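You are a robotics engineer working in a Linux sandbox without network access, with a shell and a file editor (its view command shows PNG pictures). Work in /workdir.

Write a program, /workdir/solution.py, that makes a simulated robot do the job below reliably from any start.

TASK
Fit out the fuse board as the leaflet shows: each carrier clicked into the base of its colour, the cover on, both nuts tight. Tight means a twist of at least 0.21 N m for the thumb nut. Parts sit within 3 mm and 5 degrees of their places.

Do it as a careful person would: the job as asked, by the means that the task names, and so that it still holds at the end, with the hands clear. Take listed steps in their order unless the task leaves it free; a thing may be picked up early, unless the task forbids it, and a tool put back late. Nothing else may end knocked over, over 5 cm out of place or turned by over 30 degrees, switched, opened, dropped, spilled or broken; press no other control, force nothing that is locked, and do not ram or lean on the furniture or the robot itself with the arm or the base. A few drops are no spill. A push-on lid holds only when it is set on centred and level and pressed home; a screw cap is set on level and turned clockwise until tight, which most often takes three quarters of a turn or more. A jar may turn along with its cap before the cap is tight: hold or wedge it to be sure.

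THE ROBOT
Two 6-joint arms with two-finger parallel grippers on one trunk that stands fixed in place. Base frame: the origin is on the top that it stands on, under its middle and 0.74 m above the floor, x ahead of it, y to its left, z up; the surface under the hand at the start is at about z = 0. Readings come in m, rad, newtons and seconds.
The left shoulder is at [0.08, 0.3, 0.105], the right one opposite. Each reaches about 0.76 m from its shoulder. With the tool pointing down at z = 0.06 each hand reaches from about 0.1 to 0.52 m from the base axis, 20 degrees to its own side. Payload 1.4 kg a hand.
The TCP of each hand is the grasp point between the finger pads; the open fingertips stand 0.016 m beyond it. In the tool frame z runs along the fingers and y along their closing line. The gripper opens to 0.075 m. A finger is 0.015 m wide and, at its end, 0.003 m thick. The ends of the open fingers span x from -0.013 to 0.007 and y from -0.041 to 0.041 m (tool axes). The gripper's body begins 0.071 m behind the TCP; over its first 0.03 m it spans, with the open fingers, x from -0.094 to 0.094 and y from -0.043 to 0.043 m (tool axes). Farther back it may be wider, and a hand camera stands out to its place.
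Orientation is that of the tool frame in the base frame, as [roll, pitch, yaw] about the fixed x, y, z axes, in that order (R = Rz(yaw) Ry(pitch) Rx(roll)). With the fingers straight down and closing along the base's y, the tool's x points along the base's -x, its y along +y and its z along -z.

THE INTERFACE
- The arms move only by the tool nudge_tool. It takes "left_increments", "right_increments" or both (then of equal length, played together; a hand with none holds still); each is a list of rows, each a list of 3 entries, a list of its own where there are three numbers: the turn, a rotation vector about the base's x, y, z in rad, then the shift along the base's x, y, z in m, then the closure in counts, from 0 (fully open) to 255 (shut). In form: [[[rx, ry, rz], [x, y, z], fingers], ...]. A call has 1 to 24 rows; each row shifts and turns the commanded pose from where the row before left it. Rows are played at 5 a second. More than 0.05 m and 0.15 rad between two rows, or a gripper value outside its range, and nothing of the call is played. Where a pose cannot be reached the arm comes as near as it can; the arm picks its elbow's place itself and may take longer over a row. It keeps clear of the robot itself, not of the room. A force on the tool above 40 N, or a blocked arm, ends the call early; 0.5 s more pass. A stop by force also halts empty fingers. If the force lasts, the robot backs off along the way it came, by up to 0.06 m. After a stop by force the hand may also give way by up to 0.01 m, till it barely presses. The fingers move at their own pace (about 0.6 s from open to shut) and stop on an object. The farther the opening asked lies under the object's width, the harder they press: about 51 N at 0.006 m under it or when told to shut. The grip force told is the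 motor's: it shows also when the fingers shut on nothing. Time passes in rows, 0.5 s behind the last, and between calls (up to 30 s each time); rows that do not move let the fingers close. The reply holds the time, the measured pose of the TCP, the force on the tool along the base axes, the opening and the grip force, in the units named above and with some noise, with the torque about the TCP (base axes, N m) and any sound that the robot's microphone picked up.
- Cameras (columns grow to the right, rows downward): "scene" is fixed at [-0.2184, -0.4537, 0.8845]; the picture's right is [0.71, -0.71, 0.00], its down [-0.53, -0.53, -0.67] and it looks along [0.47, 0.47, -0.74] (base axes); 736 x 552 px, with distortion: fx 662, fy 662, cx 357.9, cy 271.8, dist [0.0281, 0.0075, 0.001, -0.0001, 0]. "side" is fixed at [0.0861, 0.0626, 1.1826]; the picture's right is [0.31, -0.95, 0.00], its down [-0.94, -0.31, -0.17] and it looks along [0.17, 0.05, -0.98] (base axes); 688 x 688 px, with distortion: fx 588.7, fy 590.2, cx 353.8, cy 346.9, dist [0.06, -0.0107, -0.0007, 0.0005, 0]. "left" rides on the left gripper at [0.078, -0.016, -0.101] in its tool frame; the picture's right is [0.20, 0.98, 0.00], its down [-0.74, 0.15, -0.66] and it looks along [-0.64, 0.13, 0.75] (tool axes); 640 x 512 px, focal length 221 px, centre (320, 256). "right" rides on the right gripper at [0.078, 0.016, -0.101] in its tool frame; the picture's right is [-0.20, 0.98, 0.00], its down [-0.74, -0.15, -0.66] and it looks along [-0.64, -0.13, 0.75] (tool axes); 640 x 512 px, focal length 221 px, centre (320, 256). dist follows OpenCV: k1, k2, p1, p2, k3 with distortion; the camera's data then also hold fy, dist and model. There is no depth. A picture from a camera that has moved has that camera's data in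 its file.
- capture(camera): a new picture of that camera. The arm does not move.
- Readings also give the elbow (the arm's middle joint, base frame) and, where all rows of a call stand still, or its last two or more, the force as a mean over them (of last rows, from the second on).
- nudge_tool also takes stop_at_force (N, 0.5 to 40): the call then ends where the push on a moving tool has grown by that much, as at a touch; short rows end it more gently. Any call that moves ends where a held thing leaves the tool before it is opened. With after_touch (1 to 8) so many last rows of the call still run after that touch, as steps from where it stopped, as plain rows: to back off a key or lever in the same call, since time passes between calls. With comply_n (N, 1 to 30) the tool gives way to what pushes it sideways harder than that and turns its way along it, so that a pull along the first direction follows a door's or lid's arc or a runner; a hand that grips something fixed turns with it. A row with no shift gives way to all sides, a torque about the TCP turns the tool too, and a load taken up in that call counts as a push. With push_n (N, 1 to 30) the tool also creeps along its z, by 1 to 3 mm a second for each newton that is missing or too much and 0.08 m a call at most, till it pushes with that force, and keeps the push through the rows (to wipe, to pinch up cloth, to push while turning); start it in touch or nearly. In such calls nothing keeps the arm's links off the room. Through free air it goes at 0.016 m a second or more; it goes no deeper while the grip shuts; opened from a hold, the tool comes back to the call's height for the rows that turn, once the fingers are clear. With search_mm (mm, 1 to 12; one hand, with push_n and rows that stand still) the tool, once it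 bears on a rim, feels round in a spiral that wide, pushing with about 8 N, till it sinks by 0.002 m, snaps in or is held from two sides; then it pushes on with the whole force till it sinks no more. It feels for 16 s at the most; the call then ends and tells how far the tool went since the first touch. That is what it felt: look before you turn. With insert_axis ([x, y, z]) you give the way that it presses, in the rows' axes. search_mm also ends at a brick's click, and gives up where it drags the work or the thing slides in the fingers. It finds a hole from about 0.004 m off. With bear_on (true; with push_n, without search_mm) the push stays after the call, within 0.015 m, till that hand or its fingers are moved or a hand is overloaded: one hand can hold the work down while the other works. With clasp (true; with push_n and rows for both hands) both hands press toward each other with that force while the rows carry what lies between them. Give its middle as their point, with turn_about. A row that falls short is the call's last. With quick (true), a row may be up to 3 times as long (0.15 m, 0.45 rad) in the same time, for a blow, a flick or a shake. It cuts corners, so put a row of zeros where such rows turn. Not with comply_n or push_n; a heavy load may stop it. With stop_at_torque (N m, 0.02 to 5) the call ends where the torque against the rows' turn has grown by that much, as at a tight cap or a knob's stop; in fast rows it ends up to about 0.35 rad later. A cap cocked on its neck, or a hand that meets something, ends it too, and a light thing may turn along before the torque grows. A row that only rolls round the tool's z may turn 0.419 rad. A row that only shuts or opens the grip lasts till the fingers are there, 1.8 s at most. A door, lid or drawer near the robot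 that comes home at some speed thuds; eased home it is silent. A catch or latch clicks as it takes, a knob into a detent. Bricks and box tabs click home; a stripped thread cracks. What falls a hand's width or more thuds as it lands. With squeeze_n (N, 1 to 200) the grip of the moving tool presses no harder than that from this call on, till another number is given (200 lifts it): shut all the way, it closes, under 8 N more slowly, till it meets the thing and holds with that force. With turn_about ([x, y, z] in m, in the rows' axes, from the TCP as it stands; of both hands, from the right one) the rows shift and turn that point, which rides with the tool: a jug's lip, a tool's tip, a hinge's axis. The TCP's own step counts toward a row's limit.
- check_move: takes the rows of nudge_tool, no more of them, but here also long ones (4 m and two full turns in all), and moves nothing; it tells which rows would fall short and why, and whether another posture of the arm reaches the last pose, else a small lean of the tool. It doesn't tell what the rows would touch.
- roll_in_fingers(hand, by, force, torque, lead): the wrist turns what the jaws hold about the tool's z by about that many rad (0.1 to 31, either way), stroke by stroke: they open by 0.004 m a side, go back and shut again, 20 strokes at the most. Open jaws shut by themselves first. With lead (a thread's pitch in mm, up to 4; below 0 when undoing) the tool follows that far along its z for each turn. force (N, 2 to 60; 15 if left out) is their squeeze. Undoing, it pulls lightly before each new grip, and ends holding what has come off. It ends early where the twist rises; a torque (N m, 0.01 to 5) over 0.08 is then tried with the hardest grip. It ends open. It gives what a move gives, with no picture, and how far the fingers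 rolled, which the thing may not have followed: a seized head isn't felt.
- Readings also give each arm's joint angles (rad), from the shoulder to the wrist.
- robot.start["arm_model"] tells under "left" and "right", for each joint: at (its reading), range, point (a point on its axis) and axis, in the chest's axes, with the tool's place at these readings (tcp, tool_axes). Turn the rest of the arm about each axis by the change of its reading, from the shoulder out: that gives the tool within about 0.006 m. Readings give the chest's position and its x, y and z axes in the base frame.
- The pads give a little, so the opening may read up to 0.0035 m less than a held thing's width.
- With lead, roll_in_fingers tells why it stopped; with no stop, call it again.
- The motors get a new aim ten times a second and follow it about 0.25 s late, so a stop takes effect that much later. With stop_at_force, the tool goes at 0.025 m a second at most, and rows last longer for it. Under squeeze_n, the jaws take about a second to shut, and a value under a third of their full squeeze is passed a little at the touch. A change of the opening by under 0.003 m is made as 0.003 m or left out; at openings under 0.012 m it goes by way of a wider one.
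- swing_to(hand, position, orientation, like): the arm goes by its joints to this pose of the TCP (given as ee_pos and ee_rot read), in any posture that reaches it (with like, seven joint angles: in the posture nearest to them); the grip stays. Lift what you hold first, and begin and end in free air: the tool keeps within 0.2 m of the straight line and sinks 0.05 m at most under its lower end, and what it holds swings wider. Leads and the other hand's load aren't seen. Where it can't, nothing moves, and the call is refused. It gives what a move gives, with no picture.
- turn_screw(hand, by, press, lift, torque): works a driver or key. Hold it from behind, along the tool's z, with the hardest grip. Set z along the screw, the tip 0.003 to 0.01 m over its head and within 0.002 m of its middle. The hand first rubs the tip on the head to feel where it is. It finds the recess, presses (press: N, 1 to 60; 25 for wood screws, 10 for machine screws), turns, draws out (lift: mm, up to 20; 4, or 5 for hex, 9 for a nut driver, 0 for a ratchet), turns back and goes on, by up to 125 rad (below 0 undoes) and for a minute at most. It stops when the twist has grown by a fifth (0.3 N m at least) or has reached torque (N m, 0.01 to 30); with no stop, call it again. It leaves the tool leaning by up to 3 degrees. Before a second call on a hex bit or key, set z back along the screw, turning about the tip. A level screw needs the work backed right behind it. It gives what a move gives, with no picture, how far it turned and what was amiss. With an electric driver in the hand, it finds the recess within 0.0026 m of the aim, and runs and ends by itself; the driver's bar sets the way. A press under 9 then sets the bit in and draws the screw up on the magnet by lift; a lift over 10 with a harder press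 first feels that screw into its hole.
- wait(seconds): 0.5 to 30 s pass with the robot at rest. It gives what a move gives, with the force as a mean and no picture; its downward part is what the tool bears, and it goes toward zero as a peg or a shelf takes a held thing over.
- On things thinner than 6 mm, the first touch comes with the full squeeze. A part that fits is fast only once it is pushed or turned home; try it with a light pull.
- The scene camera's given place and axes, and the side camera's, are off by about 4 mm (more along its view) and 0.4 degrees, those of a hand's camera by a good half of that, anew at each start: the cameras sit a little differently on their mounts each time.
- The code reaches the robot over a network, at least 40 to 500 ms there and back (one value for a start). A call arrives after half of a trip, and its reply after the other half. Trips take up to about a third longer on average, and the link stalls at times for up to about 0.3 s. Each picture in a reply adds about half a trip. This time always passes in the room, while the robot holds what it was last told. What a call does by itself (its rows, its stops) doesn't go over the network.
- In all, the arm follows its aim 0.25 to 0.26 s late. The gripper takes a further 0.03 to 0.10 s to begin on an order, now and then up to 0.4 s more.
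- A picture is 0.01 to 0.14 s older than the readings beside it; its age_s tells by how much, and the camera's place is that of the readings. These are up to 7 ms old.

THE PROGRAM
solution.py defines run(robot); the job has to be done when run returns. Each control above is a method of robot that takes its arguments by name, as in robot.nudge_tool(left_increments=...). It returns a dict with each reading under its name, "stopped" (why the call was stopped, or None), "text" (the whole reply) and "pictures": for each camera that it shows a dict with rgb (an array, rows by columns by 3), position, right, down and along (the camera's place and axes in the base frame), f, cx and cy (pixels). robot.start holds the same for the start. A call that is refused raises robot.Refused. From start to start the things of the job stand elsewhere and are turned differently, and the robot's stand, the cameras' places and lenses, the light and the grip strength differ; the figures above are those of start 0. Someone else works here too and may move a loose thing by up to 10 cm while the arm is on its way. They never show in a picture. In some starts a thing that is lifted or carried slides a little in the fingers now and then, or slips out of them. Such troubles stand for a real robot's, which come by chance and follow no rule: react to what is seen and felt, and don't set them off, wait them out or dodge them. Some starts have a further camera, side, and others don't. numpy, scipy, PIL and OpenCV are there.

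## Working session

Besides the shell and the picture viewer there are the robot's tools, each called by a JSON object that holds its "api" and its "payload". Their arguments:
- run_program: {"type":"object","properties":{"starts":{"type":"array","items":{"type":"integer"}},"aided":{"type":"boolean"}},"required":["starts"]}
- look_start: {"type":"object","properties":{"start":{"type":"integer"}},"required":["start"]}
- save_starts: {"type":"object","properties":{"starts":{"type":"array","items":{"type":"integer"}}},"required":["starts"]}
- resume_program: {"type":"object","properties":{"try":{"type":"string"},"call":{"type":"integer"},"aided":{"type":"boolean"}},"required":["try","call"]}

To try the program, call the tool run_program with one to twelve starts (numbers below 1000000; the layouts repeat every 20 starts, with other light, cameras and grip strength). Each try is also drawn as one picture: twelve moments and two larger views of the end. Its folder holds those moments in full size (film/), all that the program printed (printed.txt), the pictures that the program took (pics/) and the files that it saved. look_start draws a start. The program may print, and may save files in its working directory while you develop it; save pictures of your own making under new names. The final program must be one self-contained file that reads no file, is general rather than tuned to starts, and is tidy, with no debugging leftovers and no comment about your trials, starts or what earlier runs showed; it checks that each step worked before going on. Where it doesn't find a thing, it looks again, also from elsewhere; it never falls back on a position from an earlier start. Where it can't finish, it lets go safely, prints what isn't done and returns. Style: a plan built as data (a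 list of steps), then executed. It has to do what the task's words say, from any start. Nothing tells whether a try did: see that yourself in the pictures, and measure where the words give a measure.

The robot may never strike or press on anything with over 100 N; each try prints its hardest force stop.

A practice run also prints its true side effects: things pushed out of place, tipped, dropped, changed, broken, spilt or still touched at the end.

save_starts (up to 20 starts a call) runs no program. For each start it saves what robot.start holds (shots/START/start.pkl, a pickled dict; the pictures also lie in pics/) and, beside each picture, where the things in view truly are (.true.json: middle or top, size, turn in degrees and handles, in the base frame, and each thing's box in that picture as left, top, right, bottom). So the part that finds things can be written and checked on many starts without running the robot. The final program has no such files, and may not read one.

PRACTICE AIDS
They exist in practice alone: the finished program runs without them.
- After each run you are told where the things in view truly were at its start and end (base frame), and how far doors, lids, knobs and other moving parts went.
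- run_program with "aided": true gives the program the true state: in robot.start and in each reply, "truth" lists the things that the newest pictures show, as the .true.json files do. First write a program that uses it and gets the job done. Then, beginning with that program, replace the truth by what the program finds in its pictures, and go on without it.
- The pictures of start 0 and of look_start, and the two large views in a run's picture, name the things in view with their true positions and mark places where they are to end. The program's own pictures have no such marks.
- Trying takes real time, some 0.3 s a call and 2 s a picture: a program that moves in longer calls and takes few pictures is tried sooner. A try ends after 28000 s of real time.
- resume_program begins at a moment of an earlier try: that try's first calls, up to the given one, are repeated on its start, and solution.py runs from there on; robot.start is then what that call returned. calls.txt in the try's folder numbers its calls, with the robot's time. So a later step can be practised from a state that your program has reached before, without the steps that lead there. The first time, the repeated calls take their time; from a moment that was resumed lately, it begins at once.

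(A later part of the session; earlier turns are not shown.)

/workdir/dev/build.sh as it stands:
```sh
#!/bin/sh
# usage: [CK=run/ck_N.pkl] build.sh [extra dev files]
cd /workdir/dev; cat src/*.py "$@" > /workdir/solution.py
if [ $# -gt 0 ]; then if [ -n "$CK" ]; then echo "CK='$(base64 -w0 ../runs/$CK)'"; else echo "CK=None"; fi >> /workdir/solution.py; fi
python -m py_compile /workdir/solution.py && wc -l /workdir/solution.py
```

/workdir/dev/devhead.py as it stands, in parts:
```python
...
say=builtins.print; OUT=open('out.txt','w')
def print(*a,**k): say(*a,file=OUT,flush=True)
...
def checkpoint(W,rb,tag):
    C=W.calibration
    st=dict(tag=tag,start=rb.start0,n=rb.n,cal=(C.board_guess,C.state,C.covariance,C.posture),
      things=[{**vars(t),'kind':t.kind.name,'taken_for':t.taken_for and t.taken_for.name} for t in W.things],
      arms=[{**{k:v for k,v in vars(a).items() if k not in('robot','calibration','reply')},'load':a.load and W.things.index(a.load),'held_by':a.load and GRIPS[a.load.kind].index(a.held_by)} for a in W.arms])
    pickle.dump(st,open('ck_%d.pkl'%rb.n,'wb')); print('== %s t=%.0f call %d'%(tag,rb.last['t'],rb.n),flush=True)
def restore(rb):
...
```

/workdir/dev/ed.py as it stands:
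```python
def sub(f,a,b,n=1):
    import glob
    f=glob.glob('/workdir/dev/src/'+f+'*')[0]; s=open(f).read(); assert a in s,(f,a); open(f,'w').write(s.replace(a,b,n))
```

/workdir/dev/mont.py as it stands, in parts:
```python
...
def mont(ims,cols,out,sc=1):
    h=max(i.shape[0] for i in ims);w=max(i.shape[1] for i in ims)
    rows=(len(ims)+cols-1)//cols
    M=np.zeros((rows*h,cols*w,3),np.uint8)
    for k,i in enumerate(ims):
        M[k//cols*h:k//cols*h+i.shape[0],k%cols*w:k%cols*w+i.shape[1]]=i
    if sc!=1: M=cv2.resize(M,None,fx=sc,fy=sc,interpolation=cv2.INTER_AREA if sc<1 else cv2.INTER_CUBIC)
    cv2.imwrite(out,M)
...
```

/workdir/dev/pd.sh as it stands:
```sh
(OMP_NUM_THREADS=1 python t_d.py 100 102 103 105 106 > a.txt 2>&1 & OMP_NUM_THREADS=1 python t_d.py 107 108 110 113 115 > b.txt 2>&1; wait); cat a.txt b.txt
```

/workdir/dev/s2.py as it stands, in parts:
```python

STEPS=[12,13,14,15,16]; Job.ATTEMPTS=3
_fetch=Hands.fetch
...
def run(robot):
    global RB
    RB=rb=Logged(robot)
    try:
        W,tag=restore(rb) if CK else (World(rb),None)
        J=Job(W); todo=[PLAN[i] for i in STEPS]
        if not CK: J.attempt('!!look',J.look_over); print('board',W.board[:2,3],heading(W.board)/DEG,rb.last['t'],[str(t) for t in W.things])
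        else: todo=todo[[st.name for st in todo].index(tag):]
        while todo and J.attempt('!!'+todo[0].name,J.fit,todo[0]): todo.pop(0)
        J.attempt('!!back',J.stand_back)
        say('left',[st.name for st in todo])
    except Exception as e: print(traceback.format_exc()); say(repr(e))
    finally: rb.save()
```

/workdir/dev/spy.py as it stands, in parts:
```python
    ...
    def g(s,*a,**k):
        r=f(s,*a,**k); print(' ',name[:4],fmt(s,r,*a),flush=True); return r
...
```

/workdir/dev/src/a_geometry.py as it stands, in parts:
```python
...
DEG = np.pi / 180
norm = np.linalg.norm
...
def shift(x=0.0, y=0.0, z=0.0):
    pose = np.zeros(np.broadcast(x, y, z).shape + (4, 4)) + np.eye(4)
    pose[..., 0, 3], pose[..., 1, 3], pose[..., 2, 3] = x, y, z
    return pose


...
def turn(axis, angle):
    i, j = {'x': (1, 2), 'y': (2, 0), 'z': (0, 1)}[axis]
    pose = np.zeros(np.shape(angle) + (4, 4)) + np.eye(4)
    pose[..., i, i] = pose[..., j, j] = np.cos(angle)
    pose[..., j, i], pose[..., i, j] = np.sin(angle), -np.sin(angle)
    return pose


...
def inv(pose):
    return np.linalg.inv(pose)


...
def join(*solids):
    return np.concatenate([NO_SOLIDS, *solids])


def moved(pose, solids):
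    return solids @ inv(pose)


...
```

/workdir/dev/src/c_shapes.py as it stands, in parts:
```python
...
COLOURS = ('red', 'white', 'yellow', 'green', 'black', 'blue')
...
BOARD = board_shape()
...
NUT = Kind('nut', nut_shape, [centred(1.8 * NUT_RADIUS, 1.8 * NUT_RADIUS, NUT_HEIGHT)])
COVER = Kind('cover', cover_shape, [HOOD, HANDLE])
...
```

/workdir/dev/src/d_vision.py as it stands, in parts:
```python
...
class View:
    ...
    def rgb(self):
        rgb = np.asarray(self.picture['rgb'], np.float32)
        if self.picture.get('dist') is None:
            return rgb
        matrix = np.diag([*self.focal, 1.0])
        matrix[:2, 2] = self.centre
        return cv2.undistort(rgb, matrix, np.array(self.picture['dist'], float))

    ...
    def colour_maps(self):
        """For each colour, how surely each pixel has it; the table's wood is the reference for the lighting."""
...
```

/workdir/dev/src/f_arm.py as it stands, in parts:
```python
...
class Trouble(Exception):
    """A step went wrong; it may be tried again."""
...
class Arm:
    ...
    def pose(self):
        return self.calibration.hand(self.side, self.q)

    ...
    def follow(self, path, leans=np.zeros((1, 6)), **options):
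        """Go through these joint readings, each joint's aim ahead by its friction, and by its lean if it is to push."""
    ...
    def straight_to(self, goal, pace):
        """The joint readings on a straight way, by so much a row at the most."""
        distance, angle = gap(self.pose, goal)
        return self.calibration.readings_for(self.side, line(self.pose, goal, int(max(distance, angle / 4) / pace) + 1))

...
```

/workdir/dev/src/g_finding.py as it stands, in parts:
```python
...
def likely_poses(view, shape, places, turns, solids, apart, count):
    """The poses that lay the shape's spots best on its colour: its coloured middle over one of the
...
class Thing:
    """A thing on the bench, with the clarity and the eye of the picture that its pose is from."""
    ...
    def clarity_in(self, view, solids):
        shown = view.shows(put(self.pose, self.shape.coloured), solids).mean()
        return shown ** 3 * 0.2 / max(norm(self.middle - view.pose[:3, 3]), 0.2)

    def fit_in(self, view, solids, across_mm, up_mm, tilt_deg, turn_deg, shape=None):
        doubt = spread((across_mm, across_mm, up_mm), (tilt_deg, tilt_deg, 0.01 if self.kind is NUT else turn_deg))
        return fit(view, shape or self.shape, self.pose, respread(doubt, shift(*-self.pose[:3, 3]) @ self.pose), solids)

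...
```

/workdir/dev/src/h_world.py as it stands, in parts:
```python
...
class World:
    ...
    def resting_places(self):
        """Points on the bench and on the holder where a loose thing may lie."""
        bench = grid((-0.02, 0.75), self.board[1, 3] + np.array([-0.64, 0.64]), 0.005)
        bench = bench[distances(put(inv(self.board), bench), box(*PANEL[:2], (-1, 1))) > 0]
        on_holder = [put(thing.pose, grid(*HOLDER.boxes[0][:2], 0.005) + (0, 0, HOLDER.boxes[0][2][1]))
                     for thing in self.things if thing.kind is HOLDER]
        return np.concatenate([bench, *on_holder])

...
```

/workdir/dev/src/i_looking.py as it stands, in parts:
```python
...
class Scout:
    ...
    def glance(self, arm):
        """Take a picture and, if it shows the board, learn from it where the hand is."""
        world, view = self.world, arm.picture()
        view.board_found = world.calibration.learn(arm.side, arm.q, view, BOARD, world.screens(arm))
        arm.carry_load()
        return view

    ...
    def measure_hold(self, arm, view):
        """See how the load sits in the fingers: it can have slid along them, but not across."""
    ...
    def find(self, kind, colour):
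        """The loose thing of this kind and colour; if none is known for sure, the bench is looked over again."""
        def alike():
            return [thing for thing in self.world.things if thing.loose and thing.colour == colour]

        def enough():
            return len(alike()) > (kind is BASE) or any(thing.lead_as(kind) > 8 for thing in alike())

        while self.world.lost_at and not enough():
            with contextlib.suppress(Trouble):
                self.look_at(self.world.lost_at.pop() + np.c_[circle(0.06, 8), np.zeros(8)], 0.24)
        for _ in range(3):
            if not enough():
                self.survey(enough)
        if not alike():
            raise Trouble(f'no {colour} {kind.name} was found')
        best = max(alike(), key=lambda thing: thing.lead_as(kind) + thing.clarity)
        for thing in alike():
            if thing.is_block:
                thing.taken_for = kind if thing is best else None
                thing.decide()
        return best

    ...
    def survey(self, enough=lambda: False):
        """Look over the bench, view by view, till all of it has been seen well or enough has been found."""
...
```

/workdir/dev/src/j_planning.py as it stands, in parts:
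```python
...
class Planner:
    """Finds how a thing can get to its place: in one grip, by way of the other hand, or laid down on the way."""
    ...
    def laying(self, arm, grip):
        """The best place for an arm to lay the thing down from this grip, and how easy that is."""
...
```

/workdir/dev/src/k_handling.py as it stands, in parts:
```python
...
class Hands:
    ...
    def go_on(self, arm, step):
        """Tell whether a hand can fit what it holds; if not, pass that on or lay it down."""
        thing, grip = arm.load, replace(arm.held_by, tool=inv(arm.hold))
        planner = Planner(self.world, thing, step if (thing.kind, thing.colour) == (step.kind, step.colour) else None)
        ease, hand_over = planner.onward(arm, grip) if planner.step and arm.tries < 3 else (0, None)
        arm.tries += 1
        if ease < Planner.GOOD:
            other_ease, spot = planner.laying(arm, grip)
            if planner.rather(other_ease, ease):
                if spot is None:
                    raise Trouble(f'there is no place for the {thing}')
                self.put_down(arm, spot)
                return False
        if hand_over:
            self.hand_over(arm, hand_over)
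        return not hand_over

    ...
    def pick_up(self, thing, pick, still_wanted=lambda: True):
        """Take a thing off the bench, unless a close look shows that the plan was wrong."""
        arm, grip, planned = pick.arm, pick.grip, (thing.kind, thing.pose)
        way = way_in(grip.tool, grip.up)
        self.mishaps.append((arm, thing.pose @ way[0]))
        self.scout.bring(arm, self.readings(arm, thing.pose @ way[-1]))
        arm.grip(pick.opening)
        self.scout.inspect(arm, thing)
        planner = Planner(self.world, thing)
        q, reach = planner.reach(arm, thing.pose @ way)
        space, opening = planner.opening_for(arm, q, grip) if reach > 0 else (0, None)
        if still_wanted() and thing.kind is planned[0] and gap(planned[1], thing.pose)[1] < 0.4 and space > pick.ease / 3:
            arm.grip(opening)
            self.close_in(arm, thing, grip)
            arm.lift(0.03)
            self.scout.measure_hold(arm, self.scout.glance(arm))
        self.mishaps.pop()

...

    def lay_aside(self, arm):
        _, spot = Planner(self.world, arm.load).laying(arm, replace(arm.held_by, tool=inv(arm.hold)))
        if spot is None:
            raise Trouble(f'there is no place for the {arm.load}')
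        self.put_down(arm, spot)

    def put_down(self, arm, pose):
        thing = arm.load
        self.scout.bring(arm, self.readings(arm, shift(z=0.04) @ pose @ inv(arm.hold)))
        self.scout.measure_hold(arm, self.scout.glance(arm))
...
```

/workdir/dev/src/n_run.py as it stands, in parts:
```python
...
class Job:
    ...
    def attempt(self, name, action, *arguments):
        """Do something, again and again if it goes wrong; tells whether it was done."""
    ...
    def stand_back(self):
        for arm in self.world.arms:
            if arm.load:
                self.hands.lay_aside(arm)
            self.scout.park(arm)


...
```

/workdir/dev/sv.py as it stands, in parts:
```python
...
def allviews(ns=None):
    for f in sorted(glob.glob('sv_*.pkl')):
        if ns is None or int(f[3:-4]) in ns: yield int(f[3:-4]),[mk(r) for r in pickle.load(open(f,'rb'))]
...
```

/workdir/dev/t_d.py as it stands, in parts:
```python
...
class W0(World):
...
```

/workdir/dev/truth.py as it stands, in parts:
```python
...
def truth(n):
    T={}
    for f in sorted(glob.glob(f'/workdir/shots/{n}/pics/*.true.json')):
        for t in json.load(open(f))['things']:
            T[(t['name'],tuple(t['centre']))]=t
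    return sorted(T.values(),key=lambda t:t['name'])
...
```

```bash
cd /workdir/dev && cat sv.py | head -30; cat > tt.py <<'EOF'
exec(open('t_d.py').read())
for n,vs in allviews([int(a) for a in sys.argv[1:]]):
    W=W0(n); t=[t for t in TR.truth(n%20) if 'cover' in t['name']][0]; P=shift(*t['centre'][:2])@turn('z',t['yaw']*DEG); out=[]
    for k,v in enumerate(vs):
        sol=join(v.screens,moved(W.B,BOARD.solids)); th=Thing(COVER,'cream',P); cl=th.clarity_in(v,sol)
        if cl>.25 and v.tag in('lock','survey'):
            f=th.fit_in(v,sol,4,1.8,.7,3); pl=W.resting_places(); lp=likely_poses(v,th.shape,pl[norm(pl-v.pose[:3,3],axis=1)<.6],turn('z',np.arange(0,180,10)*DEG),sol,.025,4)
            near=[(r,p) for r,p in lp if norm(p[:2,3]-P[:2,3])<.025]; s=''
            if near: g=Thing(COVER,'cream',near[0][1]).fit_in(v,sol,4,1.8,.7,6); s='r%.2f s%.2f'%(near[0][0],g.support)
            out.append('%d: s%.2f c%.2f n%d [%s]'%(k,f.support,f.colour,f.count,s))
    print(n,' | '.join(out))
EOF
(OMP_NUM_THREADS=1 python tt.py 100 102 103 105 106 > a.txt 2>&1 & OMP_NUM_THREADS=1 python tt.py 107 108 110 113 115 > b.txt 2>&1; wait); cat a.txt b.txt
```

```text
exec(open('data.py').read())
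import json
def runviews(d,replay=True):
    n=int(d.split('start')[1]); rec,truth=pickle.load(open(d+'/views.pkl','rb')); log=pickle.load(open(d+'/log.pkl','rb'))
    caps=[l[2]['pictures'] for l in log if l[0]=='capture']; files=sorted(f for f in glob.glob(d+'/pics/*.png') if not f.split('/')[-1].startswith('000'))
    st=log[0][2]; C=Calibration(); C.board_guess=rec[0]['board']; out=[]
    assert len(files)==len(caps),(len(files),len(caps))
    for r in rec:
        p=dict(caps[r['n']-1][r['cam']]); p['rgb']=cv2.imread(files[r['n']-1])[...,::-1]; s=SIDES[r['cam']]
        mount=inv(read_pose(st,r['cam']))@camera_pose(st['pictures'][r['cam']])
        v=View(p,C.hand(s,r['q'])@mount,r['own']); scr=join(moved(C.board(),bench_solids()),MAST,foot_solids(1),foot_solids(-1),r['other'])
        before=v.pose; ok=C.learn(s,r['q'],v,BOARD,scr); G=board_of(n)@inv(C.board())
        out.append(dict(p=p,pose=G@v.pose,own=r['own'],screens=moved(G,scr),ok=ok,tag=r['tag'],cam=r['cam'],jump=tw(untwist(inv(before)@v.pose)),board=C.board(),n=n))
    return out
def mk(r):
    v=View(r['p'],r['pose'],r['own']); v.n=r['n']; v.tag=r['tag']; v.screens=r['screens']; v.ok=r['ok']; return v
def allviews(ns=None):
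    for f in sorted(glob.glob('sv_*.pkl')):
        if ns is None or int(f[3:-4]) in ns: yield int(f[3:-4]),[mk(r) for r in pickle.load(open(f,'rb'))]
if sys.argv[0]=='sv.py':
    for d in sorted(glob.glob('../runs/009_*')):
        o=runviews(d); n=o[0]['n']; pickle.dump(o,open(f'sv_{n}.pkl','wb'))
        B=o[-1]['board']; print(n,''.join('.x'[r['ok']] for r in o),tw(untwist(inv(board_of(n))@B))[[0,1,5]],'jumps',[int(norm(r['jump'][:3])) for r in o if r['ok']])
100 3: s0.79 c0.55 n244 [] | 4: s0.80 c0.08 n233 [] | 5: s0.81 c0.52 n283 [] | 21: s0.86 c0.95 n535 [r0.97 s0.84] | 22: s0.88 c0.96 n463 [r0.95 s0.88] | 23: s0.84 c0.81 n372 [r0.81 s0.84] | 24: s0.80 c1.00 n474 [r0.96 s0.80]
102 3: s0.78 c0.56 n324 [r0.78 s0.78] | 4: s0.48 c0.19 n283 [] | 15: s0.81 c0.29 n403 [] | 16: s0.57 c0.49 n396 [] | 21: s0.83 c0.56 n390 []
103 3: s0.81 c0.64 n300 [] | 4: s0.81 c0.28 n299 [] | 15: s0.67 c0.71 n358 [r0.69 s0.66] | 16: s0.71 c0.70 n359 [r0.71 s0.73] | 21: s0.86 c0.81 n445 [r0.80 s0.86] | 23: s0.81 c0.96 n461 [r0.93 s0.81]
105 3: s0.88 c0.16 n264 [] | 4: s0.82 c0.22 n306 [] | 5: s0.86 c0.04 n268 [] | 19: s0.82 c0.92 n385 [r0.92 s0.82] | 22: s0.80 c0.86 n621 [r0.87 s0.81] | 23: s0.50 c0.93 n570 [r0.85 s0.41]
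106 3: s0.74 c0.52 n209 [] | 4: s0.72 c0.32 n265 [] | 15: s0.75 c0.44 n300 [] | 19: s0.75 c0.85 n451 [r0.86 s0.75] | 20: s0.76 c0.93 n427 [r0.93 s0.76] | 22: s0.80 c0.88 n526 [r0.89 s0.80] | 23: s0.76 c0.98 n386 [r0.92 s0.76] | 24: s0.65 c0.87 n367 [r0.86 s0.65] | 25: s0.82 c0.97 n364 [r0.95 s0.82]
107 3: s0.55 c0.76 n183 [] | 4: s0.87 c0.66 n254 [r0.77 s0.87] | 12: s0.67 c0.94 n135 [] | 13: s0.84 c0.61 n150 [r0.79 s0.84] | 14: s0.78 c0.79 n299 [] | 15: s0.81 c0.80 n298 [] | 20: s0.75 c0.72 n368 [r0.70 s0.76] | 21: s0.84 c0.96 n601 [r0.94 s0.83] | 22: s0.77 c0.96 n651 [r0.93 s0.68] | 23: s0.82 c0.98 n436 [r0.94 s0.82]
108 3: s0.79 c0.47 n180 [] | 4: s0.78 c0.19 n213 [] | 5: s0.81 c0.65 n267 [] | 20: s0.84 c0.94 n611 [r0.94 s0.83] | 21: s0.83 c0.94 n612 [r0.95 s0.84] | 23: s0.78 c0.73 n317 [r0.74 s0.78] | 24: s0.86 c0.84 n574 [r0.90 s0.86] | 25: s0.75 c0.90 n469 [r0.90 s0.79]
110 3: s0.78 c0.43 n212 [] | 4: s0.79 c0.24 n278 [] | 14: s0.71 c0.44 n283 [] | 18: s0.78 c0.97 n398 [r0.97 s0.78] | 19: s0.77 c0.82 n370 [r0.95 s0.77] | 21: s0.81 c0.97 n366 [r0.90 s0.81] | 22: s0.81 c0.97 n367 [r0.94 s0.81] | 23: s0.77 c0.93 n440 [r0.88 s0.77] | 24: s0.76 c0.98 n387 [r0.99 s0.76]
113 3: s0.78 c0.60 n308 [r0.85 s0.78] | 4: s0.81 c0.44 n218 [] | 15: s0.81 c0.76 n398 [r0.89 s0.81] | 16: s0.81 c0.77 n396 [r0.66 s0.77] | 21: s0.82 c0.93 n509 [r0.89 s0.81] | 24: s0.68 c1.00 n352 [r0.97 s0.69]
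115 17: s0.72 c0.85 n611 [r0.98 s0.72] | 18: s0.74 c0.78 n561 [r0.86 s0.74] | 21: s0.73 c0.99 n352 [r0.83 s0.74] | 22: s0.78 c0.98 n495 [r0.96 s0.78]
```

```bash
cd /workdir/dev && cat > tt.py <<'EOF'
exec(open('t_d.py').read())
ims=[]
for n,vs in allviews([102]):
    W=W0(n); t=[t for t in TR.truth(n%20) if 'cover' in t['name']][0]; P=shift(*t['centre'][:2])@turn('z',t['yaw']*DEG)
    for k in (3,15,21):
        v=vs[k]; ims.append(np.uint8(v.rgb[...,::-1]))
    for k in (3,15,21): ims.append(np.uint8(255*np.dstack([vs[k].colour_maps['cream']]*3)))
mont(ims,3,'o.png',.8)
EOF
python tt.py
```

```text
(no output)
```

View /workdir/dev/o.png

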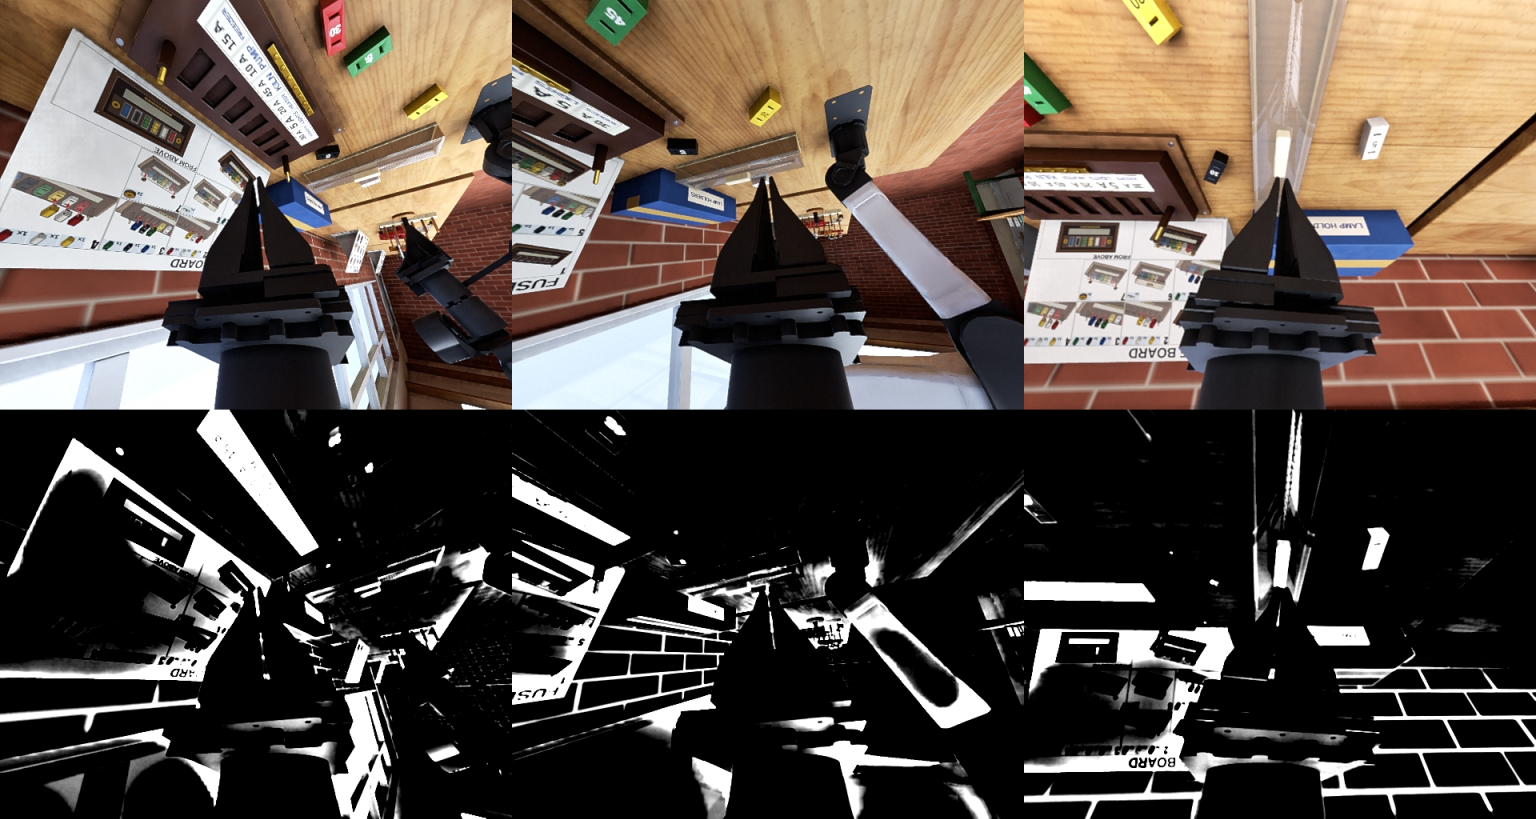

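```bash
cd /workdir/dev && cat > /tmp/e.py <<'EOF'
import sys; sys.path.insert(0,'/workdir/dev')
from ed import sub
sub('g_',"""places, turns, solids, 0.025, 4):
            thing""","""places, turns, solids, 0.025, 9 if kind is COVER else 4):
            thing""")
sub('g_',"COVER: (0.66, 200, 0.55, 0.52)","COVER: (0.68, 200, 0.4, 0.52)")
sub('h_',"""            thing.clarity *= 0.7
            if thing.fit_in(view, solids, 4, 2, 1, 4).colour < 0.3 or thing.clarity < 0.2:
                self.things.remove(thing)
""","""            found = thing.fit_in(view, solids, 4, 2, 1, 4)
            if found.support < 0.72:
                thing.clarity *= 0.7
                if found.colour < 0.3 or thing.clarity < 0.2:
                    self.things.remove(thing)
""")
sub('h_','"""A picture that should show a thing does not: strike it out if its colour is gone too, else doubt it."""','"""A picture that should show a thing does not: doubt it if its edges are gone, strike it out if its colour is too."""')
sub('h_',"""    def notice(self, view, screens):""","""    def is_complete(self):
        \"\"\"Whether all things of the job are known.\"\"\"
        colours = [thing.colour for thing in self.things]
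        return {'cream', 'dark'} <= set(colours) and all(colours.count(colour) >= 2 for colour in (*COLOURS, 'brass'))

    def notice(self, view, screens):""")
sub('n_',"""        self.scout.survey()
""","""        self.scout.survey()
        if not self.world.is_complete():
            self.scout.survey(self.world.is_complete)
""")
EOF
python /tmp/e.py; sh pd.sh | cut -c1-250
```

```text
44s 100 err mm [3.4 8.3] deg [0.8 2.1] 
45s 102 err mm [ 2.2 15.1] deg [0.6 3.4] 
40s 103 err mm [2.6 8.3] deg [0.8 2.2] KIND blue base at [ 0.348 -0.279] lead 10
51s 105 err mm [2.2 8.5] deg [1.2 4.4] weak white base 2
46s 106 err mm [3.5 9.4] deg [0.6 2.1] weak white carrier 4
47s 107 err mm [2.2 5.9] deg [0.7 3.3] KIND green base at [ 0.45  -0.289] lead 27; FALSE nut [0.58  0.183 0.007] cl 0.29
32s 108 err mm [ 3.  15.5] deg [0.9 1.7] 
28s 110 err mm [ 2.4 13.6] deg [ 0.9 59.4] TOP green carrier at [ 0.338 -0.388] lead 33; MISS thumb nut [ 0.641 -0.227]
38s 113 err mm [ 2.8 14.4] deg [ 0.9 13.7] TOP white carrier at [ 0.444 -0.311] lead 10
42s 115 err mm [2.  8.7] deg [0.7 3.5] FALSE nut [ 0.358 -0.612  0.028] cl 0.37
```

```bash
cd /workdir/runs; stat -c '%y %n' 033_start20*/{out.txt,ck_*.pkl,log.pkl} | cut -c12-19,36- | sort | tr '\n' ';'; echo; stat -c '%y %n' 009_*/{solution.py,log.pkl} | cut -c12-19,36- | sort | tr '\n' ';'; nproc; free -g | head -2
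```

```text
04:49:22 033_start200/ck_66.pkl;04:49:23 033_start201/ck_66.pkl;04:49:35 033_start203/ck_66.pkl;04:49:45 033_start200/ck_77.pkl;04:49:48 033_start201/ck_77.pkl;04:50:18 033_start203/ck_84.pkl;04:50:21 033_start201/ck_83.pkl;04:50:27 033_start200/ck_91.pkl;04:50:33 033_start201/ck_88.pkl;04:50:34 033_start203/ck_89.pkl;04:50:52 033_start200/ck_101.pkl;04:51:23 033_start201/out.txt;04:51:24 033_start200/ck_115.pkl;04:51:27 033_start201/log.pkl;04:52:23 033_start200/ck_127.pkl;04:52:27 033_start203/out.txt;04:52:33 033_start203/log.pkl;04:53:01 033_start200/ck_142.pkl;04:54:21 033_start200/ck_159.pkl;05:01:57 033_start200/ck_253.pkl;05:09:26 033_start200/out.txt;05:09:32 033_start200/log.pkl;
00:17:17 009_start115/solution.py;00:17:19 009_start103/solution.py;00:17:20 009_start105/solution.py;00:17:20 009_start108/solution.py;00:18:06 009_start107/solution.py;00:18:07 009_start106/solution.py;00:18:07 009_start113/solution.py;00:18:10 009_start110/solution.py;00:18:52 009_start100/solution.py;00:18:55 009_start102/solution.py;00:19:49 009_start115/log.pkl;00:20:01 009_start105/log.pkl;00:20:21 009_start103/log.pkl;00:20:21 009_start108/log.pkl;00:20:27 009_start107/log.pkl;00:20:30 009_start106/log.pkl;00:20:32 009_start113/log.pkl;00:20:40 009_start110/log.pkl;00:21:20 009_start102/log.pkl;00:21:23 009_start100/log.pkl;2
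               total        used        free      shared  buff/cache   available
Mem:               3           0           3           0           0           3
```

```bash
cd /workdir/dev && cat > /tmp/e.py <<'EOF'
import sys; sys.path.insert(0,'/workdir/dev')
from ed import sub
sub('k_',"""        self.scout.measure_hold(arm, self.scout.glance(arm))
        arm.follow(arm.straight_to(shift(z=-0.002)""","""        with contextlib.suppress(Trouble):
            self.scout.measure_hold(arm, self.scout.glance(arm))
        arm.follow(arm.straight_to(shift(z=-0.002)""")
sub('k_',"""                if spot is None:
                    raise Trouble(f'there is no place for the {thing}')
                self.put_down(arm, spot)
""","""                self.put_down(arm, spot)
""")
sub('k_',"""    def lay_aside(self, arm):
        _, spot = Planner(self.world, arm.load).laying(arm, replace(arm.held_by, tool=inv(arm.hold)))
        if spot is None:
            raise Trouble(f'there is no place for the {arm.load}')
        self.put_down(arm, spot)

    def put_down(self, arm, pose):
        thing = arm.load
""","""    def put_down(self, arm, pose=None):
        \"\"\"Lay the load down on the bench, at this pose or else at any free one.\"\"\"
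        thing = arm.load
        if pose is None:
            _, pose = Planner(self.world, thing).laying(arm, replace(arm.held_by, tool=inv(arm.hold)))
        if pose is None:
            raise Trouble(f'there is no place for the {thing}')
""")
sub('n_',"self.hands.lay_aside(arm)","self.hands.put_down(arm)")
s=open('s2.py').read()
s=s.replace("STEPS=[12,13,14,15,16]; Job.ATTEMPTS=3","STEPS=range(17); Job.ATTEMPTS=5")
s=s.replace("""        while todo and J.attempt('!!'+todo[0].name,J.fit,todo[0]): todo.pop(0)
""","""        failed=[]
        for st in todo:
            if any(f.colour==st.colour and (st.kind is not NUT or f.place[1,3]==st.place[1,3]) or f.kind is COVER for f in failed) or not J.attempt('!!'+st.name,J.fit,st): failed.append(st)
        todo=failed
""").replace("say('left',[st.name for st in todo])","say('left',[st.name for st in todo]); print('END',[st.name for st in todo],'cpu',time.process_time())")
open('s2.py','w').write(s)
s=open('devhead.py').read()
s=s.replace("print('== %s t=%.0f call %d'%(tag,rb.last['t'],rb.n),flush=True)","print('== %s t=%.0f call %d cpu %.0f'%(tag,rb.last['t'],rb.n,time.process_time()),flush=True)")
open('devhead.py','w').write(s)
EOF
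python /tmp/e.py; ./build.sh devhead.py spy.py s2.py; head -30 src/a_geometry.py
```

```text
2319 /workdir/solution.py
"""Fit out the fuse board: six bases, six carriers, the cover and two thumb nuts.

Poses are 4 x 4 matrices in the robot's base frame, in metres and radians. Most helpers take
whole arrays of poses or joint angles as well.
"""
import contextlib
import functools
import itertools
from dataclasses import dataclass, field, replace

import cv2
import numpy as np
from scipy.sparse.csgraph import dijkstra
from scipy.spatial.transform import Rotation

MM = 1e-3
DEG = np.pi / 180
norm = np.linalg.norm


# ---------------------------------------------------------------------------- poses

def shift(x=0.0, y=0.0, z=0.0):
    pose = np.zeros(np.broadcast(x, y, z).shape + (4, 4)) + np.eye(4)
    pose[..., 0, 3], pose[..., 1, 3], pose[..., 2, 3] = x, y, z
    return pose


def along(vector):
    return shift(*np.moveaxis(vector, -1, 0))
```

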